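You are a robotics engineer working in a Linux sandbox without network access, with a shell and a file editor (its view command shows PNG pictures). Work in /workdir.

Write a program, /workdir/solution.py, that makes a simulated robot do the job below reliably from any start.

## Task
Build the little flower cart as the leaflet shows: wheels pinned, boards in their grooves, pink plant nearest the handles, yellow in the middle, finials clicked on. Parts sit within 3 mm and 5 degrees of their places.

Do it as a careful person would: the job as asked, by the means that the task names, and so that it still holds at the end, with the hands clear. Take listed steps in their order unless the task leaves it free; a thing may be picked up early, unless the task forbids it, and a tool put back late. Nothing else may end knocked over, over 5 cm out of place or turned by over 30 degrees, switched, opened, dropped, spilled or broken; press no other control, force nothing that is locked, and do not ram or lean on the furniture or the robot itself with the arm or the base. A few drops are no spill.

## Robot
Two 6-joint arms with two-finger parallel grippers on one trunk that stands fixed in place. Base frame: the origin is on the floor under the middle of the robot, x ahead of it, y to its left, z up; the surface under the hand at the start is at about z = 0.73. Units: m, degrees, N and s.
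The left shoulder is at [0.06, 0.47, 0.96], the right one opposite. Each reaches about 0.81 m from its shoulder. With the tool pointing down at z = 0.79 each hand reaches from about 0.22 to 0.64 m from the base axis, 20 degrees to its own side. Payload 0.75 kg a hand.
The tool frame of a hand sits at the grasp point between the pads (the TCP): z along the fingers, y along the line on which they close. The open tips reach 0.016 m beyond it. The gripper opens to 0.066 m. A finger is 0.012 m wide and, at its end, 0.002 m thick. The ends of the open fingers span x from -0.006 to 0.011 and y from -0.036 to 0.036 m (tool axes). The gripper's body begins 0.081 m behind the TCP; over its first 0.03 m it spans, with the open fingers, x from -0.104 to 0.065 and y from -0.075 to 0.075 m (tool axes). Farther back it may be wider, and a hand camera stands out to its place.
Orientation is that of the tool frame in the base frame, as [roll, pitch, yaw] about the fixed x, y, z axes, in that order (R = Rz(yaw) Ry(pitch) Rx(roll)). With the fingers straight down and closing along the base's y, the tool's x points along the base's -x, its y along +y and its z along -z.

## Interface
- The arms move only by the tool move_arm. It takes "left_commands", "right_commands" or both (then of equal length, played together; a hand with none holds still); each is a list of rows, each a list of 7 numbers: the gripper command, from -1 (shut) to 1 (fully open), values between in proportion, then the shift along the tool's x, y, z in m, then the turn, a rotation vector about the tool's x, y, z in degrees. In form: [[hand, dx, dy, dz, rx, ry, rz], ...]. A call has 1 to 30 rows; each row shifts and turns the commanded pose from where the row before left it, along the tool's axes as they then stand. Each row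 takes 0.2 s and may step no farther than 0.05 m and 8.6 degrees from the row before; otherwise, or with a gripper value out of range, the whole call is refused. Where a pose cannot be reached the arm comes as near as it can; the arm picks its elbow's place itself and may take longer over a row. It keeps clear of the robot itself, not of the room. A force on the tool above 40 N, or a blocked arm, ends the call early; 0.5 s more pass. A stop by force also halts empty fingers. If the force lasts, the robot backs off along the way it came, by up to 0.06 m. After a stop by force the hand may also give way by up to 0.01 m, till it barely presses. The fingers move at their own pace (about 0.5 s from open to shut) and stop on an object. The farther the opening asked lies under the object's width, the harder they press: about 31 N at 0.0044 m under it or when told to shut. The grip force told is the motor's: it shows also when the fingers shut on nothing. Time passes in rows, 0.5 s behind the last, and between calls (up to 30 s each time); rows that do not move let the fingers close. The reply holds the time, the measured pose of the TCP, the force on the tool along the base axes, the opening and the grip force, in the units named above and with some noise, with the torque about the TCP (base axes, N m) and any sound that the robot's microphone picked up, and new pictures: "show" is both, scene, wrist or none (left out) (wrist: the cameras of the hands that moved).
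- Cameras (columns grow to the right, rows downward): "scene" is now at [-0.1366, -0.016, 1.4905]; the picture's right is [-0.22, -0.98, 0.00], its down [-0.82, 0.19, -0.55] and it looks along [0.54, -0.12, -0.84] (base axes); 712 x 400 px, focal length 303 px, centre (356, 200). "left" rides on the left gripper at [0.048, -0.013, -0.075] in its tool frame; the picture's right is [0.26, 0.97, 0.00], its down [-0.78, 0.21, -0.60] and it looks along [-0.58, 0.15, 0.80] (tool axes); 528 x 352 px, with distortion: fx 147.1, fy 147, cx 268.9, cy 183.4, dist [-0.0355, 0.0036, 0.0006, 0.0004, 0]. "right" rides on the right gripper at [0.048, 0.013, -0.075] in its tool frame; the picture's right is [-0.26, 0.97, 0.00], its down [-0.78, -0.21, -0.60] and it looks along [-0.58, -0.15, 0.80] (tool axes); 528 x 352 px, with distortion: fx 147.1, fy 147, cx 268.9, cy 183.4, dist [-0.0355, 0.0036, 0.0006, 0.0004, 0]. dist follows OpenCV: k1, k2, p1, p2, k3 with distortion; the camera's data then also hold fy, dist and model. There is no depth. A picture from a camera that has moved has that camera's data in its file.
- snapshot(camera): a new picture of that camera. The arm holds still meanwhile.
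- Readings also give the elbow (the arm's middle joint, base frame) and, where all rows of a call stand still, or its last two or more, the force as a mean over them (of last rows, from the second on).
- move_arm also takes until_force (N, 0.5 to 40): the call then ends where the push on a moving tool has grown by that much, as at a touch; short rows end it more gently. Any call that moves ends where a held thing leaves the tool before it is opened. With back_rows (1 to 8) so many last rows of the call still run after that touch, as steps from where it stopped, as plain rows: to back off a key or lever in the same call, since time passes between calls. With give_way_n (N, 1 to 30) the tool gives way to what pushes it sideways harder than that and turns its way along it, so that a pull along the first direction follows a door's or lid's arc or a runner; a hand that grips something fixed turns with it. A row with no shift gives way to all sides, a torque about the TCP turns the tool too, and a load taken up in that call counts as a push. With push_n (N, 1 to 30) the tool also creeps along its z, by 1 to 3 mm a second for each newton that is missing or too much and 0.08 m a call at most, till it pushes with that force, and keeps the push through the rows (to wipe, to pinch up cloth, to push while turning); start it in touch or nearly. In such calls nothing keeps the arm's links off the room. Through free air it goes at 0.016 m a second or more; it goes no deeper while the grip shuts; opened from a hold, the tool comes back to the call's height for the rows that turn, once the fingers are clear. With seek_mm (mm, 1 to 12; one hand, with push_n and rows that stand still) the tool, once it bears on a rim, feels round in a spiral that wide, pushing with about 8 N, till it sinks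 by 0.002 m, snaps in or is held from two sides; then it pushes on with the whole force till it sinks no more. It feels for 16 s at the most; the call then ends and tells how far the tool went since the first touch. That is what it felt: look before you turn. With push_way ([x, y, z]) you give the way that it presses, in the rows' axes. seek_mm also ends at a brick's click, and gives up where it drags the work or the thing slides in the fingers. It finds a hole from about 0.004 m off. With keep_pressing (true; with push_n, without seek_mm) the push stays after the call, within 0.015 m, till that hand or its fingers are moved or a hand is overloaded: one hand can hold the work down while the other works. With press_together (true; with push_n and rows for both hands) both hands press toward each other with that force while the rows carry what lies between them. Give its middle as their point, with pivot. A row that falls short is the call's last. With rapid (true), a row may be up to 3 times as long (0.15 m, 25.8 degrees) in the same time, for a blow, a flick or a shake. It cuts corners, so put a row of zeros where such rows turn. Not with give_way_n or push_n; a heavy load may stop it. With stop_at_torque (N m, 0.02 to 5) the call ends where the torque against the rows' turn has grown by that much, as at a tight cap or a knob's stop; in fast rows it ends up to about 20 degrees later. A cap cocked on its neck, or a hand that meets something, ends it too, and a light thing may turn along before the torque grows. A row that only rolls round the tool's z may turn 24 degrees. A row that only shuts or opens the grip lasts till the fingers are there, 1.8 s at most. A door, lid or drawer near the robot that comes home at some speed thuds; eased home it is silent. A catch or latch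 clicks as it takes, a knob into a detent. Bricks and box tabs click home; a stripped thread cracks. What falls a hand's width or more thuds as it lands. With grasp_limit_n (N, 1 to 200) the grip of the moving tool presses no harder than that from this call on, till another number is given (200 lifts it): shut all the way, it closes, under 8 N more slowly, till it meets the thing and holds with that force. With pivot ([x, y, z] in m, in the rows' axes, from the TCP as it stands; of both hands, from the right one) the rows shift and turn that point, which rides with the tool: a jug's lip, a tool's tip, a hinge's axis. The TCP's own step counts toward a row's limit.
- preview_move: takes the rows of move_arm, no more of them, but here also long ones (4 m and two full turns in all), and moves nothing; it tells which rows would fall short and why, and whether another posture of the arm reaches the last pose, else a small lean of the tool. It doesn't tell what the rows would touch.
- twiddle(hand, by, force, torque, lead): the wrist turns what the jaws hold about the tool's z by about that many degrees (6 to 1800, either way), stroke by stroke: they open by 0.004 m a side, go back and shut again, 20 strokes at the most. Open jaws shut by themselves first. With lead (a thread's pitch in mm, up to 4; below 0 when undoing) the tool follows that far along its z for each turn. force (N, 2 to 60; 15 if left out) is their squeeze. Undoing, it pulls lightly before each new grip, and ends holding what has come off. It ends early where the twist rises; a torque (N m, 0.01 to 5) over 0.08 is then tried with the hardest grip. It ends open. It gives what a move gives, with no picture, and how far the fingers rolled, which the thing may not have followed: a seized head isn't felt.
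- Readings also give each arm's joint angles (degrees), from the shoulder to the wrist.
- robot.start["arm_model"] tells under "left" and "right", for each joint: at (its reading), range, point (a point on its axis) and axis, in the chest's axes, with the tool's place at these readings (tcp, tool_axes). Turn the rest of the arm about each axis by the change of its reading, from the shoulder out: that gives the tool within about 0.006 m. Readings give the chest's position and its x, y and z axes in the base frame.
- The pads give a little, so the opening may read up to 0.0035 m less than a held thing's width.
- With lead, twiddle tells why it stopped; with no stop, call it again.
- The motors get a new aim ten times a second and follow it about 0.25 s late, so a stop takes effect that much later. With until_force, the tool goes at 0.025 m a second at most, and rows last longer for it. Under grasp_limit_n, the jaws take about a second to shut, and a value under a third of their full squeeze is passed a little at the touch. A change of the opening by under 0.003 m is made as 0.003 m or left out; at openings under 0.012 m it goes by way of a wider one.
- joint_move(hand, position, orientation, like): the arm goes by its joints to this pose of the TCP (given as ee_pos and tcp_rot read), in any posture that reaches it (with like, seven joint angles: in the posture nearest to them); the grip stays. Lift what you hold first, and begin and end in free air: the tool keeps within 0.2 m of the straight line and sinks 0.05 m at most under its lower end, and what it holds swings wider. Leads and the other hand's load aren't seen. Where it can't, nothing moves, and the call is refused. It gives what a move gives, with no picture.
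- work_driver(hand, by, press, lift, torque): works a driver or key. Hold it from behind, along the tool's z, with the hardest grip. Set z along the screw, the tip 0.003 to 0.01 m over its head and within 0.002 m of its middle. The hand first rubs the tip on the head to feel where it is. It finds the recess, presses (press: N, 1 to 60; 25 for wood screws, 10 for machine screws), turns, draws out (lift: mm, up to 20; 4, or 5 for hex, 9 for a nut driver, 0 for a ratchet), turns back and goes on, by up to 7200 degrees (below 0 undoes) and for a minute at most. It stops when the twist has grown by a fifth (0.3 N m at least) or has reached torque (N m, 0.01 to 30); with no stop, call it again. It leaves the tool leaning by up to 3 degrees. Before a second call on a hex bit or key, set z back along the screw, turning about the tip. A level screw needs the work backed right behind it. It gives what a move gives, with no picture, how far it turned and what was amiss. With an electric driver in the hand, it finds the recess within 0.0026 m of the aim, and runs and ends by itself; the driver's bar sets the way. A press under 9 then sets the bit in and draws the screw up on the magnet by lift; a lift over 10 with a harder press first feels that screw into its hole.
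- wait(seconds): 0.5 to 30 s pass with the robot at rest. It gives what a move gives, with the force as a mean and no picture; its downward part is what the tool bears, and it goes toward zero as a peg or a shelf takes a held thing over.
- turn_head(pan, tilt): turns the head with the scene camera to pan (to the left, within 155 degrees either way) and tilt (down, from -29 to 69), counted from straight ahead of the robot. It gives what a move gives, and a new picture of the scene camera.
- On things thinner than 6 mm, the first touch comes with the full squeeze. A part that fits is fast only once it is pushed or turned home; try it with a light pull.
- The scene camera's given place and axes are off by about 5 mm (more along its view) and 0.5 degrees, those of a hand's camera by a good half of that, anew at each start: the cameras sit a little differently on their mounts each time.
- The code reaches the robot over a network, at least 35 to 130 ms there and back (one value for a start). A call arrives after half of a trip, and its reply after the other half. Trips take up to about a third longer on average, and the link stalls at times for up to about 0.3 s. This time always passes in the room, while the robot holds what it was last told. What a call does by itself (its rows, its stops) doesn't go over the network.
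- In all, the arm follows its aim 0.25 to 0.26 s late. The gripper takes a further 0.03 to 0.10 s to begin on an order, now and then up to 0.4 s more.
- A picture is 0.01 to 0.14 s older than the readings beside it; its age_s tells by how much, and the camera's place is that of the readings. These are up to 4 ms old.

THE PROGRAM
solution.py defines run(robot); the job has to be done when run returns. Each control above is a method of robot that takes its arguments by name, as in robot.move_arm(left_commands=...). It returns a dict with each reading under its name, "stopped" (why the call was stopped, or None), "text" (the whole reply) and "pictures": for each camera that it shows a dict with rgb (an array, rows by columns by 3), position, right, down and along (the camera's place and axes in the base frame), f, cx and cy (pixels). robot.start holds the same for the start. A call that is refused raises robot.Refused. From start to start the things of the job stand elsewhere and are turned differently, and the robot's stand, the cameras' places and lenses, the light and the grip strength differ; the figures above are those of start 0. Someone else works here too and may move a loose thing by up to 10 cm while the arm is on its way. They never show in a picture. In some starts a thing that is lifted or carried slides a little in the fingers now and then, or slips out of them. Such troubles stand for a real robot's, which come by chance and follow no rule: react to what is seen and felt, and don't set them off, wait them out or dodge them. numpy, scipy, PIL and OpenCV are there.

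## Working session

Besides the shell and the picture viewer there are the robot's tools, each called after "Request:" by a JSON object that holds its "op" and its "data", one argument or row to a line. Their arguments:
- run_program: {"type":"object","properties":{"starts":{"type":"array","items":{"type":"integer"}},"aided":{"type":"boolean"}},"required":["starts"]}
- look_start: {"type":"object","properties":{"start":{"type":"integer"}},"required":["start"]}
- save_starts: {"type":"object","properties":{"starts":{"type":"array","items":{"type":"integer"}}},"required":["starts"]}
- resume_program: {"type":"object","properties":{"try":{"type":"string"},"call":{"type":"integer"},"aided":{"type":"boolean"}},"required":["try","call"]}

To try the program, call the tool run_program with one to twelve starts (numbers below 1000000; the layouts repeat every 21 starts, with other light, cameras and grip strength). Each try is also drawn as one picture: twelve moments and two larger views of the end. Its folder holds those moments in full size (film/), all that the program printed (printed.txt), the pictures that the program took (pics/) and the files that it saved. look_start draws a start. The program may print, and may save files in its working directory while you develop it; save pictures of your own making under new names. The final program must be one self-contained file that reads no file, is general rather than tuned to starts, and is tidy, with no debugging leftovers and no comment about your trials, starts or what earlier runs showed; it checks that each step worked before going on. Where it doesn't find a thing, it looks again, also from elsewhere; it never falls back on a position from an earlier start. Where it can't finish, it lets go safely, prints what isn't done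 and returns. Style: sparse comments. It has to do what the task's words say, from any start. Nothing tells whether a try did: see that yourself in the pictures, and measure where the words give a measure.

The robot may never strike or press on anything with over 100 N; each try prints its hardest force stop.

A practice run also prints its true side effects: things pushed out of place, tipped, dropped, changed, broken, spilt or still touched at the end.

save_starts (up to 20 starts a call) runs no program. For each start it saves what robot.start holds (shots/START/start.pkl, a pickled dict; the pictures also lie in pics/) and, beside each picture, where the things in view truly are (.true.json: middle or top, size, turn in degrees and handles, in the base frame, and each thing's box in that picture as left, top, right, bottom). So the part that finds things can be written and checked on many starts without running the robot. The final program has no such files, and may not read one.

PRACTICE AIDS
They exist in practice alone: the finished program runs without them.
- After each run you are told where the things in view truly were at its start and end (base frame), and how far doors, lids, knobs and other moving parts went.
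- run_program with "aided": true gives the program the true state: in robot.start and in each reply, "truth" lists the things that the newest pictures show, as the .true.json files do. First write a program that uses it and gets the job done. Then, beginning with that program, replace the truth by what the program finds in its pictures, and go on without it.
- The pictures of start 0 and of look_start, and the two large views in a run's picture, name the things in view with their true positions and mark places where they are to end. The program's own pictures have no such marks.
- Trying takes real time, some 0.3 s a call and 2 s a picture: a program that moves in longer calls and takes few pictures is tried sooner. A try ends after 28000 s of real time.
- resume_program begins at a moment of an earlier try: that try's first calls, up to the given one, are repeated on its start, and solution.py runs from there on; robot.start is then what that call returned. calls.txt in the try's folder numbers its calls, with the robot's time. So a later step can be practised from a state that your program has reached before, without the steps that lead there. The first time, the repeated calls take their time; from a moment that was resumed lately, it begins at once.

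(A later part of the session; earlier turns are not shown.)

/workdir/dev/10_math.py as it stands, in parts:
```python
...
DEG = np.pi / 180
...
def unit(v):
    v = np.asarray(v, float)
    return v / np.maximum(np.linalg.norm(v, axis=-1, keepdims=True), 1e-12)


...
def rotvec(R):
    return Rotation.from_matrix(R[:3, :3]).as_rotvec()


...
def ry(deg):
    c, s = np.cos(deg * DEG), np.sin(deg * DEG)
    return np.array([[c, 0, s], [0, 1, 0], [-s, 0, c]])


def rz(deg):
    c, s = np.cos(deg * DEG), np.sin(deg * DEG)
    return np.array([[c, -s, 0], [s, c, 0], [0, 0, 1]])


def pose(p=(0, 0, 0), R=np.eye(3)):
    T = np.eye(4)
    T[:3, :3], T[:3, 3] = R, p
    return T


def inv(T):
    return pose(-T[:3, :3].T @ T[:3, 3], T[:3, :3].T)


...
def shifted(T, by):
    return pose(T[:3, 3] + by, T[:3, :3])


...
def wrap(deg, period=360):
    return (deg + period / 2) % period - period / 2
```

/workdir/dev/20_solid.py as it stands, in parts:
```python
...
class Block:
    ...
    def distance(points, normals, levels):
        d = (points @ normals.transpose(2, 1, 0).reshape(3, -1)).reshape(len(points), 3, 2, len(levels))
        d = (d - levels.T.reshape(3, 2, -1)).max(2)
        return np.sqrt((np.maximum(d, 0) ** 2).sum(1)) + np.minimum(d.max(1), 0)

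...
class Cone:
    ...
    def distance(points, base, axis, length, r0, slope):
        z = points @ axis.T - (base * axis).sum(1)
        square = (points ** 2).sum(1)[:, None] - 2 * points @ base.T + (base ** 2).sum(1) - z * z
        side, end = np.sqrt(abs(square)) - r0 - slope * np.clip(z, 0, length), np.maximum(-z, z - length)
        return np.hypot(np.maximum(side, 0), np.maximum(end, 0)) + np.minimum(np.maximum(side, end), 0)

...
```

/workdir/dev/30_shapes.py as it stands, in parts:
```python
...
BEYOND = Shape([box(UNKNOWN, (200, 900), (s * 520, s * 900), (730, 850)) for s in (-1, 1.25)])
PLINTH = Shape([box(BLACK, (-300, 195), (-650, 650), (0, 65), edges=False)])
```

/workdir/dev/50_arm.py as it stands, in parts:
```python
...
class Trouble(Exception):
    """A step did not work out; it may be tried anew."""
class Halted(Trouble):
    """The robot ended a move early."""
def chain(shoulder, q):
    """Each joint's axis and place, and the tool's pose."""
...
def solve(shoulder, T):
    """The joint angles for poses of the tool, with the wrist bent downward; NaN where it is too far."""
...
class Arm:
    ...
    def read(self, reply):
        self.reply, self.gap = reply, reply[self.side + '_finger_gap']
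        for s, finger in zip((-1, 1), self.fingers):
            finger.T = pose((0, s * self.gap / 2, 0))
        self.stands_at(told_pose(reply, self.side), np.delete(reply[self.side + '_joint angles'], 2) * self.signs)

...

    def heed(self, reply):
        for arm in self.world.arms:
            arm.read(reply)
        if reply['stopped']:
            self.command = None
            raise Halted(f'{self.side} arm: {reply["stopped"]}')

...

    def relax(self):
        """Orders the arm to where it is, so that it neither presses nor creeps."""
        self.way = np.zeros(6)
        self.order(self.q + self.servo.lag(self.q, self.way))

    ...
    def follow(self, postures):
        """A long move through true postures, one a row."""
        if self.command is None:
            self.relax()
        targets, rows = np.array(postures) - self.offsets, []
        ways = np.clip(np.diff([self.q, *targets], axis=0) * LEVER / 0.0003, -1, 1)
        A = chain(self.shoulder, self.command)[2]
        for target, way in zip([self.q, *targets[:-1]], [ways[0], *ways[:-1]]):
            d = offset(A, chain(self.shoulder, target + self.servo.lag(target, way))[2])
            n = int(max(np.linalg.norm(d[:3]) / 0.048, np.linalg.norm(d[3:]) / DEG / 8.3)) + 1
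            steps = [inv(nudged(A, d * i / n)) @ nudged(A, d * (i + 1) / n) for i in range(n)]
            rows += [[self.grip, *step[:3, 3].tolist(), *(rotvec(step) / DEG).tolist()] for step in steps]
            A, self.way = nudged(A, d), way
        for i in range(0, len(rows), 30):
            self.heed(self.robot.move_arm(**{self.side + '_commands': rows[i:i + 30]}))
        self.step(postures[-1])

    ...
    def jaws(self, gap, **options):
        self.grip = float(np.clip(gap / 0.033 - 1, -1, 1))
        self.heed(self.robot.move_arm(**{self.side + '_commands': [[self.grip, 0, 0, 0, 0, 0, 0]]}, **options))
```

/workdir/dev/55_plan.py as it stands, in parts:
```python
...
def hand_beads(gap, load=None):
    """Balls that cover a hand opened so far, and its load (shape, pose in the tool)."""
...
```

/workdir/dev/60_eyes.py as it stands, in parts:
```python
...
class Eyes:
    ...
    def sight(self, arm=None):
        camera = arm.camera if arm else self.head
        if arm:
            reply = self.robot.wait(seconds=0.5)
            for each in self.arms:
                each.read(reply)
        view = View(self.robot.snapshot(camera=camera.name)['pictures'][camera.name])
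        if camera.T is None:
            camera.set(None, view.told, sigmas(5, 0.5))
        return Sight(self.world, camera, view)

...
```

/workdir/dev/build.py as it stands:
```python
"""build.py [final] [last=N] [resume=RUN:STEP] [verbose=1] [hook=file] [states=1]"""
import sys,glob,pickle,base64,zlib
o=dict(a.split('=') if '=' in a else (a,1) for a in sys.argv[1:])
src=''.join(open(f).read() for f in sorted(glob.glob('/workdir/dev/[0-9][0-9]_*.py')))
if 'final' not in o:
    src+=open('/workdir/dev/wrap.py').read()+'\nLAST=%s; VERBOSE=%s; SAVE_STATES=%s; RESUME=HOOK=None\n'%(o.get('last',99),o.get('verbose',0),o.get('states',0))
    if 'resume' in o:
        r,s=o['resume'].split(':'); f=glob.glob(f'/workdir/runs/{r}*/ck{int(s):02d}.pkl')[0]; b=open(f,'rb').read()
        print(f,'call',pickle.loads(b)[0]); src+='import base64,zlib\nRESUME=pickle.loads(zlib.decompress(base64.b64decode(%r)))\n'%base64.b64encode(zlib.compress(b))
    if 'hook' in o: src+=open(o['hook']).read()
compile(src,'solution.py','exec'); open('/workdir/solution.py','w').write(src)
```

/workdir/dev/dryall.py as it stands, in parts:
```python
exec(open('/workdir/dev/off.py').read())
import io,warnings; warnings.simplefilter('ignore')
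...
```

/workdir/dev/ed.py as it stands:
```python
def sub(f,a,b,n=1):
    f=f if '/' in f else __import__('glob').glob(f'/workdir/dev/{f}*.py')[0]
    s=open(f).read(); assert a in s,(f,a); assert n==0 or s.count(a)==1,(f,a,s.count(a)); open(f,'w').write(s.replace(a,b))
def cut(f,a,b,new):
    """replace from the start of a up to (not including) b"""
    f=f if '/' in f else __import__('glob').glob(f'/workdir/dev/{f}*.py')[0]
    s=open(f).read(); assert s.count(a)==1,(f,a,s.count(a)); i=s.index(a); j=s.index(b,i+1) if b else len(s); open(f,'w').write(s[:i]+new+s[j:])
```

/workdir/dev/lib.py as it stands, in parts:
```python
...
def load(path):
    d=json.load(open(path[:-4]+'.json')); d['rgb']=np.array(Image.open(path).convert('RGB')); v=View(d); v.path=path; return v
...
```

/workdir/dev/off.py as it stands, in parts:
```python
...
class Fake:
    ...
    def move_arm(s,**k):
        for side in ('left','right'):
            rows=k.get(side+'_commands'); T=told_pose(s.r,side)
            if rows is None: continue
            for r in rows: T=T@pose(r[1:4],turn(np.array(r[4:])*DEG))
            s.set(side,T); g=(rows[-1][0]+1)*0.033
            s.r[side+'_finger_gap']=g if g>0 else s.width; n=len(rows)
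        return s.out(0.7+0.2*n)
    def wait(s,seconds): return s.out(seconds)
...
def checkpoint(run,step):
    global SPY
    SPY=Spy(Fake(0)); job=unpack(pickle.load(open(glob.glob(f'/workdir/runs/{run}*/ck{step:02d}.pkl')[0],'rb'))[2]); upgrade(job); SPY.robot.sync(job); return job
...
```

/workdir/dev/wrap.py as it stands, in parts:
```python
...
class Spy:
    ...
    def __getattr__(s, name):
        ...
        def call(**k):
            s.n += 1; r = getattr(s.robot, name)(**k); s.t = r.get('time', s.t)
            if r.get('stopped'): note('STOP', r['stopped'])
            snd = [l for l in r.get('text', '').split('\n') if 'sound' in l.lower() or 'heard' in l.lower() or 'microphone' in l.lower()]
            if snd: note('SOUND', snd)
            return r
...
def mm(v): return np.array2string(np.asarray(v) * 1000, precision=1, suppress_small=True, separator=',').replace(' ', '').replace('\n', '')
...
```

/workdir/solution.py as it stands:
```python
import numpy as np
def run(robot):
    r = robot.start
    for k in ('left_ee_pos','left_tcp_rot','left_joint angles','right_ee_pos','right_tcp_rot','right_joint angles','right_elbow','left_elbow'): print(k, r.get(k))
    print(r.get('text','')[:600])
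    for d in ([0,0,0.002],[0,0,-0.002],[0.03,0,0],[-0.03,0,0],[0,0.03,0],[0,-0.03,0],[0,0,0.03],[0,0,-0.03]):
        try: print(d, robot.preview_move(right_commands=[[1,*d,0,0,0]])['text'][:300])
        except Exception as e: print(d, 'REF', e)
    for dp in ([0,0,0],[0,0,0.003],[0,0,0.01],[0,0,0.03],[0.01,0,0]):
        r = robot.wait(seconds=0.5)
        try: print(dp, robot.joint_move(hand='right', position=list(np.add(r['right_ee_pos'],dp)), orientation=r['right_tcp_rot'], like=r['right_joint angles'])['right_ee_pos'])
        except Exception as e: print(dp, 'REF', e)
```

View /workdir/pics/a.png

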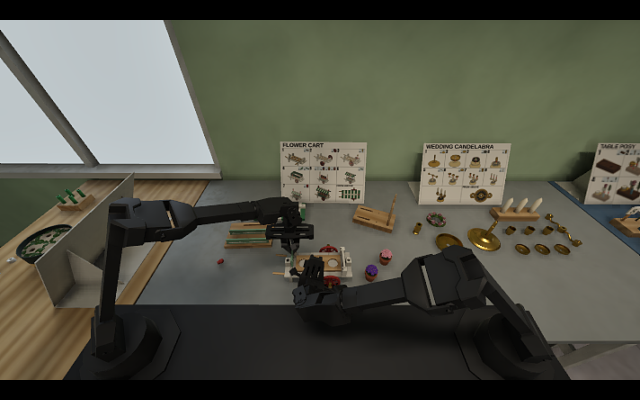

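```bash
cd /workdir && cat dev/10_math.py > solution.py && cat >> solution.py <<'EOF'
import re, pickle
def run(robot):
    r = robot.start
    robot.move_arm(left_commands=[[1,0,0.04,-0.01,0,0,0]]*8)
    r = robot.wait(seconds=0.5)
    A = pose(r['right_ee_pos'], Rotation.from_euler('xyz', r['right_tcp_rot'], degrees=True).as_matrix())
    def row(A, B):
        S = inv(A) @ B
        return [1, *S[:3,3].tolist(), *(rotvec(S)/DEG).tolist()]
    out=[]
    R0=Rotation.from_euler('xyz',[119.6, -11.3, 81.2],degrees=True).as_matrix()
    cases=[]
    for name,R in (('obs',R0),('down',ry(180)),('down90',rz(90)@ry(180)),('down-90',rz(-90)@ry(180)),('down180',rz(150)@ry(180)),('fw30',ry(150)),('fw50',ry(130))):
        for y in (0.02,-0.15):
            for x in (0.2,0.25,0.29,0.33): cases.append((name,R,(x,y,1.0),(0,0,-0.3)))
            for z in (0.77,0.87,0.97): cases.append((name,R,(0.4,y,z),(-0.35,0,0)))
    for name,R,p,d in cases:
        B=pose(p,R); rows=[row(A,pose((0.38,-0.1,1.0),R)),row(pose((0.38,-0.1,1.0),R),B)]
        n=28
        rows+=[row(B,shifted(B,np.array(d)/n))]*n
        try: t=robot.preview_move(right_commands=rows)['text']
        except Exception as e: t='REF '+str(e)
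        out.append((name,R,p,d,t))
    pickle.dump(out,open('probe.pkl','wb'))
EOF
```

```text
(no output)
```

Request:
{"op": "run_program", "data": {
  "starts": [1],
  "aided": true
}}

```text
start 1: the program ran to its end; ended at 10 s after 100 calls; force stops 0; side effects: none; picture: runs/022_start1/film.png
truly, at the start (base frame, m): cart chassis middle [0.512, 0.028, 0.777], turned -90.0 degrees; side board middle [0.473, 0.294, 0.755], turned -88.0 degrees; side board middle [0.523, 0.296, 0.755], turned -88.0 degrees; tail board middle [0.573, 0.298, 0.755], turned -88.0 degrees; cart wheel middle [0.606, -0.206, 0.782], turned -112.0 degrees; canopy pole middle [0.565, -0.308, 0.813], turned -112.0 degrees; cart wheel middle [0.662, -0.229, 0.782], turned -112.0 degrees; canopy pole middle [0.62, -0.331, 0.813], turned -112.0 degrees; striped canopy middle [0.67, 0.185, 0.754], turned -90.0 degrees; pink potted plant middle [0.362, -0.104, 0.766], turned 44.0 degrees; yellow potted plant middle [0.32, -0.336, 0.766], turned 90.0 degrees; purple potted plant middle [0.324, -0.193, 0.766], turned -1.0 degrees; ball finial middle [0.388, 0.384, 0.739], turned 123.0 degrees
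truly, at the end (base frame, m): cart chassis middle [0.512, 0.028, 0.777], turned -90.0 degrees; side board middle [0.473, 0.294, 0.755], turned -88.0 degrees; side board middle [0.523, 0.296, 0.755], turned -88.0 degrees; tail board middle [0.573, 0.298, 0.755], turned -88.0 degrees; cart wheel middle [0.606, -0.206, 0.782], turned -112.0 degrees; canopy pole middle [0.565, -0.308, 0.813], turned -112.0 degrees; cart wheel middle [0.662, -0.229, 0.782], turned -112.0 degrees; canopy pole middle [0.62, -0.331, 0.813], turned -112.0 degrees; striped canopy middle [0.67, 0.185, 0.754], turned -90.0 degrees; pink potted plant middle [0.362, -0.104, 0.766], turned 44.0 degrees; yellow potted plant middle [0.32, -0.336, 0.766], turned 90.0 degrees; purple potted plant middle [0.324, -0.193, 0.766], turned -1.0 degrees; ball finial middle [0.388, 0.384, 0.739], turned 123.0 degrees
```

```bash
cd /workdir && cat > /tmp/c.py <<'EOF'
exec(open('/workdir/dev/off.py').read())
job=checkpoint('020',6); L,R_=job.arms
b=hand_beads(0.066)
D=pickle.load(open('runs/022_start1/probe.pkl','rb'))
print(D[0][4][:500])
for name,R,p,d,t in D:
    m=re.search(r'row (\d+): ([^;]*); short by (\S+) m',t)
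    if not m: print(name,p,'free'); continue
    k=int(m[1]); 
    if 'body' not in m[2] and 'itself' not in m[2]: print(name,p,m[0][:70]); continue
    d=np.array(d); P=np.array(p)+d*(k-2)/28-unit(d)*float(m[3]); U=pose(P,R)
    q=solve(R_.shoulder,U); _,pl,_=chain(R_.shoulder,q)
    X=put(U,b[:,:3]); dd=PLINTH.distance(X-(0,0,TABLE))-b[:,3]; j=dd.argmin()
    print(name,p,'row',k,mm(P),'gap %.0f'%(dd[j]*1000),mm(b[j]),mm(X[j]),'wrist',mm(pl[3]))
EOF
python /tmp/c.py
```

```text
right hand would fall short: row 1, 2, 3, 4, 5, 6, 7, 8, 9, 10, 11, 12, 13, 14, 15, 16, 17, 18, 19, 20, 21, 22, 23, 24, 25, 26, 27, 28, 29, 30 (row 1: joint 6 at its end (1 is at the shoulder); short by 0.027 m and 25.0 degrees; no clear posture reaches the last pose from here)
obs (0.2, 0.02, 1.0) row 1: joint 6 at its end (1 is at the shoulder); short by 0.027 m
obs (0.25, 0.02, 1.0) row 1: joint 6 at its end (1 is at the shoulder); short by 0.027 m
obs (0.29, 0.02, 1.0) row 1: joint 6 at its end (1 is at the shoulder); short by 0.027 m
obs (0.33, 0.02, 1.0) row 1: joint 6 at its end (1 is at the shoulder); short by 0.027 m
obs (0.4, 0.02, 0.77) row 1: joint 6 at its end (1 is at the shoulder); short by 0.027 m
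obs (0.4, 0.02, 0.87) row 1: joint 6 at its end (1 is at the shoulder); short by 0.027 m
obs (0.4, 0.02, 0.97) row 1: joint 6 at its end (1 is at the shoulder); short by 0.027 m
obs (0.2, -0.15, 1.0) row 1: joint 6 at its end (1 is at the shoulder); short by 0.027 m
obs (0.25, -0.15, 1.0) row 1: joint 6 at its end (1 is at the shoulder); short by 0.027 m
obs (0.29, -0.15, 1.0) row 1: joint 6 at its end (1 is at the shoulder); short by 0.027 m
obs (0.33, -0.15, 1.0) row 1: joint 6 at its end (1 is at the shoulder); short by 0.027 m
obs (0.4, -0.15, 0.77) row 1: joint 6 at its end (1 is at the shoulder); short by 0.027 m
obs (0.4, -0.15, 0.87) row 1: joint 6 at its end (1 is at the shoulder); short by 0.027 m
obs (0.4, -0.15, 0.97) row 1: joint 6 at its end (1 is at the shoulder); short by 0.027 m
down (0.2, 0.02, 1.0) row 23 [200.,20.,783.] gap -9 [12.6,-44.2,-5.3,2.1] [187.4,-24.2,788.3] wrist [200.,20.,982.7]
down (0.25, 0.02, 1.0) free
down (0.29, 0.02, 1.0) free
down (0.33, 0.02, 1.0) row 2: the arm is stretched; short by 0.01 m
down (0.4, 0.02, 0.77) row 18 [203.,20.,770.] gap -9 [14.4,-48.4,-14.7,2.5] [188.6,-28.4,784.7] wrist [203.,20.,969.7]
down (0.4, 0.02, 0.87) row 2: joint 2 at its end (1 is at the shoulder); short by 0.006 m
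down (0.4, 0.02, 0.97) row 2: the arm is stretched; short by 0.041 m
down (0.2, -0.15, 1.0) row 23 [200.,-150.,787.] gap -9 [11.7,-42.1,-0.5,1.8] [188.3,-192.1,787.5] wrist [200.,-150.,986.7]
down (0.25, -0.15, 1.0) free
down (0.29, -0.15, 1.0) free
down (0.33, -0.15, 1.0) free
down (0.4, -0.15, 0.77) row 19 [202.5,-150.,770.] gap -9 [14.4,-48.4,-14.7,2.5] [188.1,-198.4,784.7] wrist [202.5,-150.,969.7]
down (0.4, -0.15, 0.87) free
down (0.4, -0.15, 0.97) free
down90 (0.2, 0.02, 1.0) row 17 [200.,20.,845.3] gap 33 [-1.6,32.9,16.,1.] [167.1,21.7,829.3] wrist [200.,20.,1045.]
down90 (0.25, 0.02, 1.0) row 28 [250.,20.,733.4] gap -10 [-24.,60.,-46.8,5.] [190.,44.,780.3] wrist [250.,20.,933.1]
down90 (0.29, 0.02, 1.0) free
down90 (0.33, 0.02, 1.0) row 2: the arm is stretched; short by 0.011 m
down90 (0.4, 0.02, 0.77) row 16 [235.,20.,770.] gap -11 [-13.6,49.2,-16.5,2.6] [185.8,33.6,786.5] wrist [235.,20.,969.7]
down90 (0.4, 0.02, 0.87) free
down90 (0.4, 0.02, 0.97) row 2: the arm is stretched; short by 0.04 m
down90 (0.2, -0.15, 1.0) row 17 [200.,-150.,847.3] gap 35 [-1.6,32.9,16.,1.] [167.1,-148.3,831.3] wrist [200.,-150.,1047.]
down90 (0.25, -0.15, 1.0) row 29 [250.,-150.,722.7] gap -10 [-24.,60.,-60.5,5.] [190.,-126.,783.2] wrist [250.,-150.,922.4]
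down90 (0.29, -0.15, 1.0) free
down90 (0.33, -0.15, 1.0) free
down90 (0.4, -0.15, 0.77) row 16 [235.,-150.,770.] gap -11 [-13.6,49.2,-16.5,2.6] [185.8,-136.4,786.5] wrist [235.,-150.,969.7]
down90 (0.4, -0.15, 0.87) free
down90 (0.4, -0.15, 0.97) free
down-90 (0.2, 0.02, 1.0) row 17 [200.,20.,845.3] gap 33 [-1.6,-34.7,16.,1.] [165.3,18.3,829.3] wrist [200.,20.,1045.]
down-90 (0.25, 0.02, 1.0) row 28 [250.,20.,733.4] gap -10 [-24.,-60.,-46.8,5.] [190.,-4.,780.3] wrist [250.,20.,933.1]
down-90 (0.29, 0.02, 1.0) free
down-90 (0.33, 0.02, 1.0) row 2: the arm is stretched; short by 0.011 m
down-90 (0.4, 0.02, 0.77) row 16 [234.,20.,770.] gap -12 [14.4,-48.4,-14.7,2.5] [185.6,34.4,784.7] wrist [234.,20.,969.7]
down-90 (0.4, 0.02, 0.87) row 27: joint 6 at its end (1 is at the shoulder); short by 0.007 m
down-90 (0.4, 0.02, 0.97) row 2: the arm is stretched; short by 0.04 m
down-90 (0.2, -0.15, 1.0) row 17 [200.,-150.,847.3] gap 35 [-1.6,-34.7,16.,1.] [165.3,-151.7,831.3] wrist [200.,-150.,1047.]
down-90 (0.25, -0.15, 1.0) row 29 [250.,-150.,722.7] gap -10 [-24.,-60.,-60.5,5.] [190.,-174.,783.2] wrist [250.,-150.,922.4]
down-90 (0.29, -0.15, 1.0) free
down-90 (0.33, -0.15, 1.0) free
down-90 (0.4, -0.15, 0.77) row 16 [235.,-150.,770.] gap -11 [-13.6,-49.2,-16.5,2.6] [185.8,-163.6,786.5] wrist [235.,-150.,969.7]
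down-90 (0.4, -0.15, 0.87) row 28: joint 6 at its end (1 is at the shoulder); short by 0.008 m
down-90 (0.4, -0.15, 0.97) row 28: joint 6 at its end (1 is at the shoulder); short by 0.008 m
down180 (0.2, 0.02, 1.0) row 19 [200.,20.,829.9] gap 18 [-1.6,32.9,16.,1.] [182.1,-7.7,813.9] wrist [200.,20.,1029.6]
down180 (0.25, 0.02, 1.0) row 28 [250.,20.,733.4] gap -1 [-24.,60.,-60.5,5.] [199.2,-20.,793.9] wrist [250.,20.,933.1]
down180 (0.29, 0.02, 1.0) free
down180 (0.33, 0.02, 1.0) row 2: the arm is stretched; short by 0.012 m
down180 (0.4, 0.02, 0.77) row 17 [227.5,20.,770.] gap -7 [-15.1,51.1,-20.8,2.8] [188.8,-16.7,790.8] wrist [227.5,20.,969.7]
down180 (0.4, 0.02, 0.87) row 2: the arm is stretched; short by 0.008 m
down180 (0.4, 0.02, 0.97) row 2: the arm is stretched; short by 0.04 m
down180 (0.2, -0.15, 1.0) row 19 [200.,-150.,829.9] gap 18 [-1.6,32.9,16.,1.] [182.1,-177.7,813.9] wrist [200.,-150.,1029.6]
down180 (0.25, -0.15, 1.0) row 27 [250.,-150.,736.1] gap -1 [-24.,60.,-46.8,5.] [199.2,-190.,783.] wrist [250.,-150.,935.8]
down180 (0.29, -0.15, 1.0) free
down180 (0.33, -0.15, 1.0) free
down180 (0.4, -0.15, 0.77) row 17 [226.5,-150.,770.] gap -7 [-13.6,49.2,-16.5,2.6] [190.2,-185.8,786.5] wrist [226.5,-150.,969.7]
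down180 (0.4, -0.15, 0.87) free
down180 (0.4, -0.15, 0.97) free
fw30 (0.2, 0.02, 1.0) row 20 [200.,20.,817.1] gap 6 [8.4,-34.7,16.,1.] [200.7,-14.7,799.1] wrist [100.2,20.,990.1]
fw30 (0.25, 0.02, 1.0) row 22 [250.,20.,797.7] gap 22 [27.,-60.,-40.,5.] [206.6,-40.,818.9] wrist [150.1,20.,970.7]
fw30 (0.29, 0.02, 1.0) free
fw30 (0.33, 0.02, 1.0) free
fw30 (0.4, 0.02, 0.77) row 13 [271.5,20.,770.] gap 4 [54.,-21.,-83.,16.] [183.2,-1.,814.9] wrist [171.7,20.,942.9]
fw30 (0.4, 0.02, 0.87) free
fw30 (0.4, 0.02, 0.97) free
fw30 (0.2, -0.15, 1.0) row 20 [200.,-150.,819.1] gap 7 [8.4,-34.7,16.,1.] [200.7,-184.7,801.1] wrist [100.1,-150.,992.1]
fw30 (0.25, -0.15, 1.0) row 22 [250.,-150.,797.7] gap 22 [27.,-60.,-40.,5.] [206.6,-210.,818.9] wrist [150.2,-150.,970.7]
fw30 (0.29, -0.15, 1.0) row 30 [290.,-150.,708.] gap -17 [54.,-21.,-99.,16.] [193.7,-171.,766.7] wrist [190.1,-150.,880.9]
fw30 (0.33, -0.15, 1.0) free
fw30 (0.4, -0.15, 0.77) row 13 [272.5,-150.,770.] gap 4 [54.,-21.,-83.,16.] [184.2,-171.,814.9] wrist [172.7,-150.,942.9]
fw30 (0.4, -0.15, 0.87) free
fw30 (0.4, -0.15, 0.97) free
fw50 (0.2, 0.02, 1.0) row 19 [200.,20.,827.9] gap 19 [8.9,-35.8,13.6,1.1] [204.7,-15.8,812.3] wrist [47.,20.,956.2]
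fw50 (0.25, 0.02, 1.0) row 19 [250.,20.,825.9] gap 27 [54.,-21.,-83.,16.] [151.7,-1.,837.8] wrist [97.,20.,954.2]
fw50 (0.29, 0.02, 1.0) row 24 [290.,20.,768.3] gap -20 [54.,-21.,-99.,16.] [179.5,-1.,790.6] wrist [137.,20.,896.7]
fw50 (0.33, 0.02, 1.0) row 27 [330.,20.,742.1] gap 0 [0.,0.,-135.,46.] [226.6,20.,828.9] wrist [177.,20.,870.5]
fw50 (0.4, 0.02, 0.77) row 12 [280.,20.,770.] gap -29 [54.,-21.,-83.,16.] [181.7,-1.,782.] wrist [127.,20.,898.4]
fw50 (0.4, 0.02, 0.87) free
fw50 (0.4, 0.02, 0.97) free
fw50 (0.2, -0.15, 1.0) row 19 [200.,-150.,828.9] gap 20 [8.9,-35.8,13.6,1.1] [204.7,-185.8,813.3] wrist [47.,-150.,957.2]
fw50 (0.25, -0.15, 1.0) row 19 [250.,-150.,828.9] gap 30 [54.,-21.,-83.,16.] [151.7,-171.,840.8] wrist [97.,-150.,957.2]
fw50 (0.29, -0.15, 1.0) row 24 [290.,-150.,774.3] gap -19 [54.,-21.,-83.,16.] [191.7,-171.,786.3] wrist [137.,-150.,902.7]
fw50 (0.33, -0.15, 1.0) row 27 [330.,-150.,741.1] gap -0 [0.,0.,-135.,46.] [226.6,-150.,827.9] wrist [177.,-150.,869.5]
fw50 (0.4, -0.15, 0.77) row 11 [302.5,-150.,770.] gap -19 [54.,-21.,-99.,16.] [192.,-171.,792.3] wrist [149.5,-150.,898.4]
fw50 (0.4, -0.15, 0.87) free
fw50 (0.4, -0.15, 0.97) free
```

```bash
cd /workdir && cat > /tmp/e.py <<'EOF'
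exec(open('/workdir/dev/ed.py').read())
sub('30','box(BLACK, (-300, 195), (-650, 650), (0, 65), edges=False)','box(BLACK, (-300, 183), (-650, 650), (0, 96), edges=False)')
cut('50','    def heed(self, reply):','    def relax','''    def call(self, control, **arguments):
        try:
            reply = getattr(self.robot, control)(**arguments)
        except self.robot.Refused as refusal:
            self.command = None
            raise Trouble(f'{self.side} arm: {refusal}')
        for arm in self.world.arms:
            arm.read(reply)
        if reply['stopped']:
            self.command = None
            raise Halted(f'{self.side} arm: {reply["stopped"]}')
        return reply

    def rows(self, rows, **options):
        return self.call('move_arm', **{self.side + '_commands': rows}, **options)

    def order(self, command):
        self.command, T = command, chain(self.shoulder, command)[2]
        self.call('joint_move', hand=self.side, position=T[:3, 3].tolist(), like=np.insert(command * self.signs, 2, 0).tolist(),
                  orientation=Rotation.from_matrix(T[:3, :3]).as_euler('xyz', degrees=True).tolist())

''')
sub('50',"self.heed(self.robot.move_arm(**{self.side + '_commands': rows[i:i + 30]}))","self.rows(rows[i:i + 30])")
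sub('50',"self.heed(self.robot.move_arm(**{self.side + '_commands': [[self.grip, 0, 0, 0, 0, 0, 0]]}, **options))","self.rows([[self.grip, 0, 0, 0, 0, 0, 0]], **options)")
sub('60','''            reply = self.robot.wait(seconds=0.5)
            for each in self.arms:
                each.read(reply)
''','''            arm.call('wait', seconds=0.5)
''')
sub('dev/wrap.py',"s.n += 1; r = getattr(s.robot, name)(**k); s.t = r.get('time', s.t)","r = getattr(s.robot, name)(**k); s.n += 1; s.t = r.get('time', s.t)")
EOF
python /tmp/e.py && grep -n "heed" dev/[0-9]*.py; python dev/build.py resume=020:6 last=14 verbose=1
```

```text
/workdir/runs/020_start1/ck06.pkl call 439
```

Request:
{"op": "resume_program", "data": {
  "try": "020_start1",
  "call": 439,
  "aided": true
}}

```text
start 1: the program ran to its end; ended at 1931 s after 922 calls; force stops 0; side effects: none; picture: runs/023_start1/film.png
truly, at the start (base frame, m): cart chassis middle [0.512, 0.028, 0.777], turned -90.0 degrees; side board middle [0.473, 0.294, 0.755], turned -88.0 degrees; side board middle [0.523, 0.296, 0.755], turned -88.0 degrees; tail board middle [0.573, 0.298, 0.755], turned -88.0 degrees; cart wheel middle [0.606, -0.206, 0.782], turned -112.0 degrees; canopy pole middle [0.565, -0.308, 0.813], turned -112.0 degrees; cart wheel middle [0.662, -0.229, 0.782], turned -112.0 degrees; canopy pole middle [0.62, -0.331, 0.813], turned -112.0 degrees; striped canopy middle [0.67, 0.185, 0.754], turned -90.0 degrees; pink potted plant middle [0.362, -0.104, 0.766], turned 44.0 degrees; yellow potted plant middle [0.32, -0.336, 0.766], turned 90.0 degrees; purple potted plant middle [0.324, -0.193, 0.766], turned -1.0 degrees; ball finial middle [0.388, 0.384, 0.739],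 turned 123.0 degrees
truly, at the end (base frame, m): cart chassis middle [0.346, 0.022, 0.777], turned -89.0 degrees; side board middle [0.304, 0.0, 0.805], turned -89.0 degrees; side board middle [0.388, 0.002, 0.805], turned -89.0 degrees; tail board middle [0.343, 0.091, 0.805], turned 1.0 degrees; cart wheel middle [0.286, -0.041, 0.768], turned -89.0 degrees; canopy pole middle [0.566, -0.308, 0.813], turned -113.0 degrees; cart wheel middle [0.41, -0.037, 0.768], turned -89.0 degrees; linch pin middle [0.428, -0.036, 0.774], turned 82.0 degrees; canopy pole middle [0.344, 0.11, 0.863], turned -39.0 degrees; striped canopy middle [0.67, 0.185, 0.754], turned -90.0 degrees; pink potted plant middle [0.345, 0.054, 0.822], turned -1.0 degrees; yellow potted plant middle [0.347, 0.002, 0.822], turned 111.0 degrees; purple potted plant middle [0.348, -0.052, 0.822], turned -1.0 degrees; ball finial middle [0.388, 0.384, 0.739], turned 123.0 degrees; wheel rack middle [0.619, -0.26, 0.743], turned -113.0 degrees; column sleeve middle [0.545, -0.435, 0.757], turned -90.0 degrees
trouble: the pole is not where it was
trouble: the pole is not where it was
trouble: the pole is not where it was
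trouble: the pole is not where it was
trouble: the pole is not where it was
trouble: the pole is not where it was
trouble: the pole is not where it was
failed in step 13 ):
  File "solution.py", line 2108, in run
    step() if not hasattr(job, 'persist') else job.persist(step)
                                               ~~~~~~~~~~~^^^^^^
  File "solution.py", line 1981, in persist
    raise Trouble('it keeps going wrong')
<run_path>.Trouble: it keeps going wrong
```

```bash
cd /workdir; grep -v glide runs/023*/log.txt | cut -c1-190 | head -230
```

```text
#439 0s STEP 6 cpu 0
#439 0s TAKE tail board left cost 0.7 g0 skew 0 [577.5 293.2 755.0 | 0.1 0.1 -88.2] tilt 0 0
  @448 left: finger 0.95/55 finger 1.00/56 canopy 0.95/222~1.2 board 0.89/53~0.3 tail 0.85/68~0.1 (tail 0.71)
#458 599s gap 4.9
  @454 left: finger 0.92/54 finger 0.97/52 canopy 0.93/222~0.3 board 0.83/65~0.2 tail 0.71/73~0.1 (tail 0.64)
#474 631s watch 2 203
  @470 left: chassi 0.74/514~1.7 wheel 0.90/72~0.5 tail 0.57/74~0.9
  @476 left: chassi 0.73/506~0.1 tail 0.50/73~0.2
  @478 right: chassi 0.85/318~1.1 tail 0.89/40~0.3
#478 633s measure [[1.4,-0.1,8.5],[1.3,-0.1,8.7]] doubt 0.85
  @483 left: chassi 0.74/527~0.5 tail 0.40/75~0.1
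  @485 right: chassi 0.83/315~0.2 tail 0.83/42~0.2
#485 638s measure [[0.5,1.7,4.4],[0.5,1.3,12.4]] doubt 0.77
  @494 left: chassi 0.76/509~0.3 tail 0.40/73~0.1
  @496 right: chassi 0.83/304~0.2 tail 0.65/39~0.1
#496 646s touch [[-0.3,0.6,-4.8],[-0.7,0.2,2.7]] 
  @500 left: chassi 0.77/509~0.1 tail 0.44/73~0.1
  @502 right: chassi 0.83/305~0.2 tail 0.66/40~0.0
#502 651s measure [[-0.3,0.2,-4.5],[-0.7,-0.2,3.]] doubt 0.82
  @514 left: chassi 0.79/501~0.5 tail 0.39/67~0.0
  @516 right: chassi 0.82/305~0.2 tail 0.67/32~0.1
#516 661s touch [[-0.2,0.9,-13.2],[-0.1,0.4,-4.9]] 
  @523 left: chassi 0.74/569~0.2 tail 0.42/65~0.0
  @525 right: chassi 0.82/297~0.2 tail 0.75/23~0.2
#525 668s touch [[0.2,-0.1,-27.1],[0.3,-0.1,-27.5]] 
  @530 left: chassi 0.71/584~0.4 tail 0.40/61~0.0
  @532 right: chassi 0.83/297~0.1 tail 0.93/16~0.1
#532 673s touch [[-0.2,-0.5,-34.4],[0.1,-0.5,-34.7]] 
  @540 left: finger 0.87/48 finger 0.96/59 chassi 0.74/527~0.3 canopy 0.98/185~0.4 !tail 0.40/78~0.5 (tail 0.65)
  @542 right: finger 0.88/52 finger 0.90/44 chassi 0.82/304~0.1 canopy 0.99/213~1.8 tail 0.88/26~0.2 (tail 0.61)
#546 699s RELEASED tail board [[-0.1,0.,-0.2],[-0.2,0.,0.]] [-90.2 -0.0 74.9 | -0.1 -0.1 90.1]
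#546 699s STEP 7 cpu 7
#546 699s TAKE side board left cost 0.2 g0 skew 0 [478.4 289.8 755.0 | 0.8 -0.1 -88.3] tilt 1 0
  @552 left: finger 1.00/55 finger 0.87/58 canopy 0.95/85~0.7 board 0.87/81~0.8 side 0.78/132~0.1 (side 0.75)
#561 715s gap 4.9
  @557 left: finger 1.00/55 finger 0.81/57 board 0.84/102~0.1 canopy 0.96/76~0.1 side 0.83/139~0.1 (side 0.75)
#578 742s watch 2 208
  @575 left: chassi 0.67/253~1.4 canopy 0.94/23~0.9 side 0.48/138~0.8
  @580 left: chassi 0.64/255~0.2 side 0.51/139~0.3
  @582 right: chassi 0.89/345~1.1 side 0.88/109~3.2
#582 744s measure [[1.,-0.2,6.9],[0.9,1.3,6.1]] doubt 0.90
  @586 left: chassi 0.55/253~0.2 side 0.55/140~0.1
  @588 right: chassi 0.88/346~0.2 side 0.90/111~0.4
#588 749s measure [[1.3,0.2,4.8],[1.,0.4,13.7]] doubt 0.78
  @618 left: chassi 0.61/244~0.3 side 0.58/139~0.1
  @620 right: chassi 0.88/339~0.4 side 0.69/109~0.5
#620 773s touch [[-0.1,-1.,-6.6],[-0.2,-1.2,0.4]] 
  @624 left: chassi 0.55/245~0.6 side 0.58/139~0.0
  @626 right: chassi 0.87/337~0.4 side 0.82/115~0.3
#626 778s measure [[0.3,-0.3,-3.6],[0.1,-1.,4.7]] doubt 0.75
  @633 left: chassi 0.61/243~0.6 side 0.62/140~0.2
  @635 right: chassi 0.85/335~0.2 side 0.84/103~0.2
#635 784s touch [[-0.3,-0.6,-13.],[-0.5,-0.2,-4.9]] 
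  @642 left: chassi 0.63/323~0.1 side 0.50/141~0.1
  @644 right: chassi 0.86/317~0.2 side 0.95/93~0.2
#644 791s touch [[-0.7,-0.1,-26.9],[-0.7,0.,-28.4]] 
  @649 left: chassi 0.61/318~0.4 side 0.43/117~0.1
  @651 right: chassi 0.88/320~0.3 side 0.92/80~0.1
#651 796s touch [[-0.2,-0.3,-33.3],[-0.2,0.2,-34.]] 
  @659 left: finger 0.97/50 finger 0.96/58 chassi 0.68/356~0.4 canopy 0.92/17~0.4 !side 0.33/143~0.2 (side 0.70)
  @661 right: finger 0.85/31 finger 1.00/18 chassi 0.88/316~0.2 board 0.93/71~1.6 side 0.97/82~0.4 (side 0.70)
#664 815s RELEASED side board [[-0.1,-0.4,0.4],[-0.1,-0.3,0.]] [-0.0 -42.2 75.2 | -0.4 0.1 0.0]
#664 815s STEP 8 cpu 14
#664 815s TAKE side board left cost 0.3 g0 skew 0 [528.6 291.9 754.9 | -0.4 -0.0 -88.1] tilt 0 0
  @670 left: finger 0.96/55 finger 0.92/60 canopy 0.93/104~0.6 board 0.92/91~1.3 side 0.78/129~0.2 (side 0.74)
#677 829s gap 4.9
  @674 left: finger 0.95/55 finger 0.90/58 board 0.92/105~0.2 canopy 0.94/86~0.3 side 0.73/139~0.0 (side 0.67)
#693 859s watch 2 200
  @689 left: chassi 0.43/186~0.3 canopy 0.97/76~0.8 side 0.51/137~0.0
  @695 left: chassi 0.45/186~0.1 side 0.40/136~0.0
  @697 right: chassi 0.75/160~0.6 side 0.91/157~0.4
#697 862s measure [[1.2,-1.2,10.8],[1.2,-0.9,10.]] doubt 0.94
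  @701 left: chassi 0.46/186~0.2 side 0.39/138~0.0
  @703 right: chassi 0.72/160~0.2 side 0.96/167~0.2
#703 866s measure [[1.2,0.5,4.4],[1.,0.6,12.4]] doubt 0.82
  @740 left: !chassi 0.42/227~0.5 side 0.46/138~0.0
  @742 right: chassi 0.76/159~0.3 side 0.97/159~0.4
#742 896s touch [[0.2,0.,-7.],[0.,-0.,1.1]] 
  @746 left: !chassi 0.41/177~0.2 !side 0.37/137~0.0
  @748 right: chassi 0.72/158~0.3 side 0.96/168~0.2
#748 901s measure [[-0.6,-0.1,-3.7],[-0.7,-1.1,3.4]] doubt 1.06
  @757 left: chassi 0.45/217~0.7 side 0.50/136~0.0
  @759 right: chassi 0.78/156~0.5 side 0.98/142~0.1
#759 909s touch [[0.3,0.3,-12.7],[0.2,0.6,-4.6]] 
  @765 left: !chassi 0.42/197~0.4 side 0.47/137~0.0
  @767 right: chassi 0.75/147~0.3 side 0.98/109~0.1
#767 915s touch [[-0.5,0.5,-27.],[-0.5,0.7,-27.1]] 
  @772 left: !chassi 0.38/183~0.5 side 0.47/137~0.0
  @774 right: chassi 0.75/153~0.4 side 0.98/106~0.1
#774 920s touch [[0.4,0.4,-33.6],[0.4,0.4,-33.9]] 
  @782 left: finger 0.73/49 finger 0.98/60 chassi 0.50/191~0.5 canopy 0.97/76~0.3 side 0.43/151~0.5 (side 0.71)
  @784 right: finger 1.00/46 finger 0.98/19 chassi 0.72/156~0.3 board 0.77/45~1.1 side 0.98/109~0.2 (side 0.49)
#788 945s RELEASED side board [[0.,0.7,0.3],[0.,0.1,0.1]] [0.0 42.5 75.2 | -0.2 0.1 -0.2]
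#788 945s STEP 9 cpu 20
#788 945s TAKE pink plant right cost 0.4 g2 skew 0 [391.6 -262.8 730.0 | 0.0 0.0 30.0] tilt 15 15
  @796 right: finger 1.00/52 finger 0.90/59 canopy 0.96/144~0.5 wheel 0.97/103~1.3 pink 0.87/67~0.2 (pink 0.61)
#805 975s gap 44.8
  @801 right: finger 1.00/52 finger 0.86/60 canopy 0.95/136~0.5 wheel 0.96/95~0.3 pink 0.86/72~0.3 (pink 0.57)
#817 999s watch 2 160
  @814 right: chassi 0.65/304~0.6 canopy 0.98/99~0.4 pink 0.55/98~0.5
  @819 right: chassi 0.69/304~0.3 pink 0.50/96~0.0
  @821 left: chassi 0.83/25~0.6 !pink 0.76/8~0.4
#821 1002s measure [[-2.1,1.8,44.4]] doubt 0.91
  @828 right: chassi 0.65/275~0.2 pink 0.41/96~0.0
  @830 left: chassi 0.71/29~0.2 !pink 0.00/0~0.0
#830 1008s measure [[-0.,0.9,3.6]] doubt 0.83
  @837 right: chassi 0.63/265~0.5 pink 0.50/92~0.1
  @839 left: chassi 0.70/47~0.1 !pink 0.00/0~0.0
#839 1015s touch [[-1.2,0.9,-3.5]] 
  @842 right: chassi 0.61/254~0.2 pink 0.52/83~0.0
  @844 left: chassi 0.78/46~0.1 !pink 0.00/0~0.0
#844 1018s touch [[-0.9,-0.6,-7.4]] 
  @852 right: finger 0.96/52 finger 1.00/47 chassi 0.72/315~0.7 canopy 0.99/92~0.6 pink 0.75/56~0.1 (pink 0.40)
  @854 left: finger 0.97/55 finger 1.00/60 chassi 0.79/58~0.2 !pink 0.00/0~0.0 (pink 0.32)
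#857 1037s RELEASED pink plant [[-0.1,0.,0.]] [-53.1 0.0 56.0 | -0.1 0.1 140.0]
#857 1037s STEP 10 cpu 25
#865 1064s find yellow plant False
  @865 left: finger 1.00/55 finger 0.96/60 chassi 0.88/114~0.9
#869 1079s find yellow plant [319.5 -338.7 730.0 | 0.0 0.0 -0.0]
#869 1079s find finial [653.4 409.8 738.6 | 0.0 81.0 134.3]
  @869 scene: (wheel 0.72) (board 0.72) (canopy 0.59) (chassi 0.57) (purple 0.53) (finial 0.30) yellow 0.84/14~1.6 (yellow 0.52) finial 1.00/13~1.7 (finial 0.17)
#874 1097s find yellow plant False
  @874 left: finger 1.00/55 finger 0.98/59 chassi 0.87/110~1.0
#878 1112s find yellow plant [319.3 -338.9 730.0 | 0.0 0.0 -0.0]
  @878 scene: (wheel 0.72) (board 0.72) (canopy 0.59) (chassi 0.57) (purple 0.52) (finial 0.33) (finial 0.18) yellow 0.84/14~1.6 (yellow 0.51)
#883 1129s find yellow plant False
  @883 left: finger 1.00/55 finger 0.99/59 chassi 0.87/109~0.6
#891 1154s find yellow plant [318.5 -340.0 730.0 | 0.0 0.0 0.0]
  @891 right: finger 1.00/53 finger 0.97/61 chassi 0.81/200~0.7 wheel 0.93/90~0.6 yellow 0.83/44~2.3 (yellow 0.62)
#891 1154s TAKE yellow plant right cost 0.1 g0 skew 0 [318.5 -340.0 730.0 | 0.0 0.0 0.0] tilt 0 0
  @896 right: finger 1.00/53 finger 1.00/59 wheel 0.93/95~0.5 canopy 0.73/18~0.2 yellow 0.72/50~0.9 (yellow 0.61)
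#905 1170s gap 44.4
  @901 right: finger 1.00/53 finger 1.00/62 wheel 0.95/97~0.1 canopy 0.83/17~0.3 yellow 0.74/58~0.2 (yellow 0.59)
#918 1205s watch 2 124
  @914 right: chassi 0.79/335~0.5 canopy 1.00/149~0.2 yellow 0.75/82~0.3
  @920 right: chassi 0.77/337~0.2 yellow 0.78/82~0.1
  @922 left: chassi 0.66/364~1.1 yellow 0.67/88~0.2
#922 1207s measure [[-1.8,1.8,43.9]] doubt 0.65
  @929 right: chassi 0.79/290~0.1 yellow 0.74/82~0.0
  @931 left: chassi 0.51/338~0.2 yellow 0.66/64~0.1
#931 1214s measure [[0.7,-0.1,2.6]] doubt 0.59
  @952 right: chassi 0.78/376~0.4 yellow 0.73/75~0.0
  @954 left: chassi 0.55/335~0.4 yellow 0.77/50~0.2
#954 1232s touch [[0.4,-0.,-5.9]] 
  @958 right: chassi 0.74/374~0.1 yellow 0.72/74~0.0
  @960 left: chassi 0.55/333~0.2 yellow 0.76/50~0.1
#960 1236s touch [[0.3,0.1,-6.1]] 
  @963 right: chassi 0.77/367~0.1 yellow 0.72/74~0.0
  @965 left: chassi 0.56/331~0.0 yellow 0.77/50~0.1
#965 1240s touch [[-0.8,0.8,-7.]] 
  @973 right: finger 1.00/52 finger 0.95/58 chassi 0.80/323~0.1 canopy 0.99/175~0.3 yellow 0.69/48~0.3 (yellow 0.45)
  @975 left: finger 0.86/52 finger 0.96/57 chassi 0.63/341~0.2 wheel 0.92/66~0.3 yellow 0.71/68~0.3 (yellow 0.43)
#979 1267s RELEASED yellow plant [[-0.1,0.2,0.3]] [-0.1 0.2 56.3 | 0.3 0.7 140.0]
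#979 1267s STEP 11 cpu 42
#979 1267s TAKE purple plant right cost 0.0 g0 skew 0 [324.0 -195.6 730.0 | 0.0 0.0 0.1] tilt 0 0
  @984 right: finger 1.00/53 finger 1.00/62 canopy 0.95/182~0.5 chassi 0.90/105~0.4 purple 0.81/49~0.2 (purple 0.49)
#993 1284s gap 44.8
  @989 right: finger 1.00/53 finger 1.00/61 canopy 0.94/183~0.6 chassi 0.93/105~0.2 purple 0.89/55~0.1 (purple 0.48)
#1005 1312s watch 2 144
  @1001 right: chassi 0.80/236~0.8 canopy 0.99/178~0.3 purple 0.61/82~0.3
  @1007 right: chassi 0.73/251~0.3 purple 0.77/82~0.1
  @1009 left: chassi 0.68/195~0.7 purple 0.60/86~0.5
#1009 1314s measure [[-2.6,0.9,44.6]] doubt 0.72
  @1016 right: chassi 0.76/241~0.2 purple 0.71/81~0.0
  @1018 left: chassi 0.62/172~0.1 purple 0.46/54~0.1
#1018 1320s measure [[0.3,0.2,3.6]] doubt 0.66
  @1027 right: chassi 0.74/227~0.3 purple 0.74/74~0.1
  @1029 left: chassi 0.66/171~0.2 purple 0.68/44~0.2
#1029 1329s touch [[0.2,0.2,-3.7]] 
  @1033 right: chassi 0.74/227~0.2 purple 0.73/75~0.0
  @1035 left: chassi 0.66/169~0.1 purple 0.63/40~0.1
#1035 1333s touch [[0.,0.3,-7.1]] 
  @1043 right: finger 1.00/53 finger 0.85/58 chassi 0.86/227~0.5 canopy 0.98/180~0.5 purple 0.70/50~0.1 (purple 0.46)
  @1045 left: finger 0.61/53 finger 0.98/54 chassi 0.75/167~0.2 canopy 1.00/85~1.2 purple 0.62/51~0.2 (purple 0.43)
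#1049 1360s RELEASED purple plant [[0.,0.1,0.2]] [53.0 0.1 56.2 | 0.3 0.3 140.0]
#1049 1360s STEP 12 cpu 47
#1049 1360s TAKE pole right cost 0.9 g4 skew 0 [619.3 -337.2 736.0 | -0.2 0.1 -113.4] tilt 30 30
  @1054 right: finger 0.94/53 finger 1.00/54 wheel 0.98/58~0.6 pole 0.86/52~0.1 (pole 0.69)
#1063 1375s gap 8.4
  @1059 right: finger 1.00/53 finger 0.98/54 wheel 0.99/79~0.1 pole 0.91/51~0.1 (pole 0.74)
#1077 1400s watch 2 144
  @1074 right: canopy 0.98/178~0.6 chassi 0.66/100~0.4 pole 0.81/89~2.0
  @1079 right: chassi 0.71/101~0.3 pole 0.65/87~0.0
  @1081 left: chassi 0.46/173~0.9 pole 0.87/82~0.3
#1081 1402s measure [[-3.3,3.1,29.8]] doubt 0.79
  @1087 right: chassi 0.67/135~0.2 pole 0.59/85~0.0
  @1089 left: chassi 0.47/170~0.1 pole 0.83/85~0.0
#1089 1408s measure [[0.1,-0.9,3.2]] doubt 0.74
  @1100 right: chassi 0.73/133~0.7 pole 0.63/83~0.1
  @1102 left: chassi 0.47/168~0.5 pole 0.82/88~0.6
#1102 1418s touch [[0.5,-0.3,-2.3]] 
  @1110 right: chassi 0.74/139~0.2 pole 0.55/77~0.1
  @1112 left: chassi 0.44/165~0.2 pole 0.85/78~0.1
#1112 1425s touch [[0.4,-0.2,-22.4]] 
  @1120 right: finger 0.90/22 finger 0.97/38 canopy 0.98/132~0.5 chassi 0.65/113~0.1 pole 0.89/58~0.1 (pole 0.68)
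  @1122 left: finger 0.73/35 finger 0.81/54 chassi 0.45/164~0.0 wheel 0.97/42~0.9 pole 0.82/84~0.2 (pole 0.83)
#1125 1443s RELEASED pole [[-0.,0.,0.2]] [-109.0 0.0 56.2 | 0.0 0.3 150.0]
#1125 1443s STEP 13 cpu 52
#1125 1443s TAKE pole right cost 0.0 g0 skew 0 [563.7 -312.6 736.0 | -0.1 0.1 -113.4] tilt 0 0
  @1130 right: finger 0.98/53 finger 1.00/53 canopy 0.98/182~0.6 wheel 0.97/105~1.4 !pole 0.35/34~0.1
#1130 1452s RECOVER the pole is not where it was
  @1138 scene: (wheel 0.72) (board 0.72) (canopy 0.59) (chassi 0.39) (finial 0.31) (finial 0.18)
#1143 1477s find wheel rack [643.1 -208.0 730.0 | -0.0 -0.0 66.5]
  @1143 right: finger 1.00/53 finger 1.00/52 chassi 0.80/124~0.8 wheel 1.00/103~0.3 wheel 0.63/87~9.6 (wheel 0.56)
  @1148 right: finger 0.89/52 finger 0.96/53 canopy 0.99/234~0.7 !wheel 0.39/79~1.4 !pole 0.10/68~0.4
#1152 1502s find pole False
  @1152 scene: (wheel 0.22) (board 0.72) (canopy 0.58) (chassi 0.39) (finial 0.32) (finial 0.17)
#1153 1502s find pole False
  @1153 scene: (wheel 0.22) (board 0.72) (canopy 0.59) (chassi 0.40) (finial 0.32) (finial 0.15)
#1154 1502s find pole False
  @1154 scene: (wheel 0.22) (board 0.72) (canopy 0.59) (chassi 0.40) (finial 0.31) (finial 0.16)
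#1159 1516s find pole False
  @1159 right: finger 1.00/53 finger 1.00/53 chassi 0.80/164~0.3 wheel 0.73/52~0.6 canopy 1.00/47~0.4 !pole 0.16/22~2.2
#1163 1524s find pole False
  @1163 right: finger 1.00/53 finger 0.95/54 canopy 0.82/81~0.7 wheel 0.88/43~0.6
#1168 1534s find pole [563.2 -317.5 730.0 | -0.0 -0.0 -0.0]
  @1168 right: finger 1.00/52 finger 0.95/54 canopy 0.95/352~1.0 !wheel 0.38/96~0.6 pole 0.86/38~8.1 (pole 0.70)
#1168 1534s TAKE pole right cost 0.0 g0 skew 0 [563.2 -317.5 730.0 | -0.0 -0.0 -0.0] tilt 0 0
  @1174 right: finger 1.00/53 finger 1.00/53 canopy 0.98/193~0.9 wheel 0.55/81~2.5 !pole 0.08/37~0.7
#1174 1547s RECOVER the pole is not where it was
  @1182 scene: (wheel 0.24) (board 0.72) (canopy 0.59) (chassi 0.40) (finial 0.31) (finial 0.17) (pole 0.26)
#1187 1572s find pole False
  @1187 right: finger 0.96/52 finger 0.84/52 !wheel 0.25/79~0.4 canopy 0.94/78~1.1 chassi 0.93/76~0.2
#1191 1584s find pole False
  @1191 scene: (wheel 0.24) (board 0.72) (canopy 0.59) (chassi 0.39) (finial 0.32) (finial 0.17)
#1192 1584s find pole False
  @1192 scene: (wheel 0.24) (board 0.72) (canopy 0.59) (chassi 0.39) (finial 0.31) (finial 0.17)
#1197 1596s find pole False
  @1197 right: finger 1.00/53 finger 1.00/53 chassi 0.80/165~0.2 wheel 0.70/53~0.5 canopy 1.00/48~0.3 !pole 0.28/19~2.0
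#1201 1605s find pole False
```

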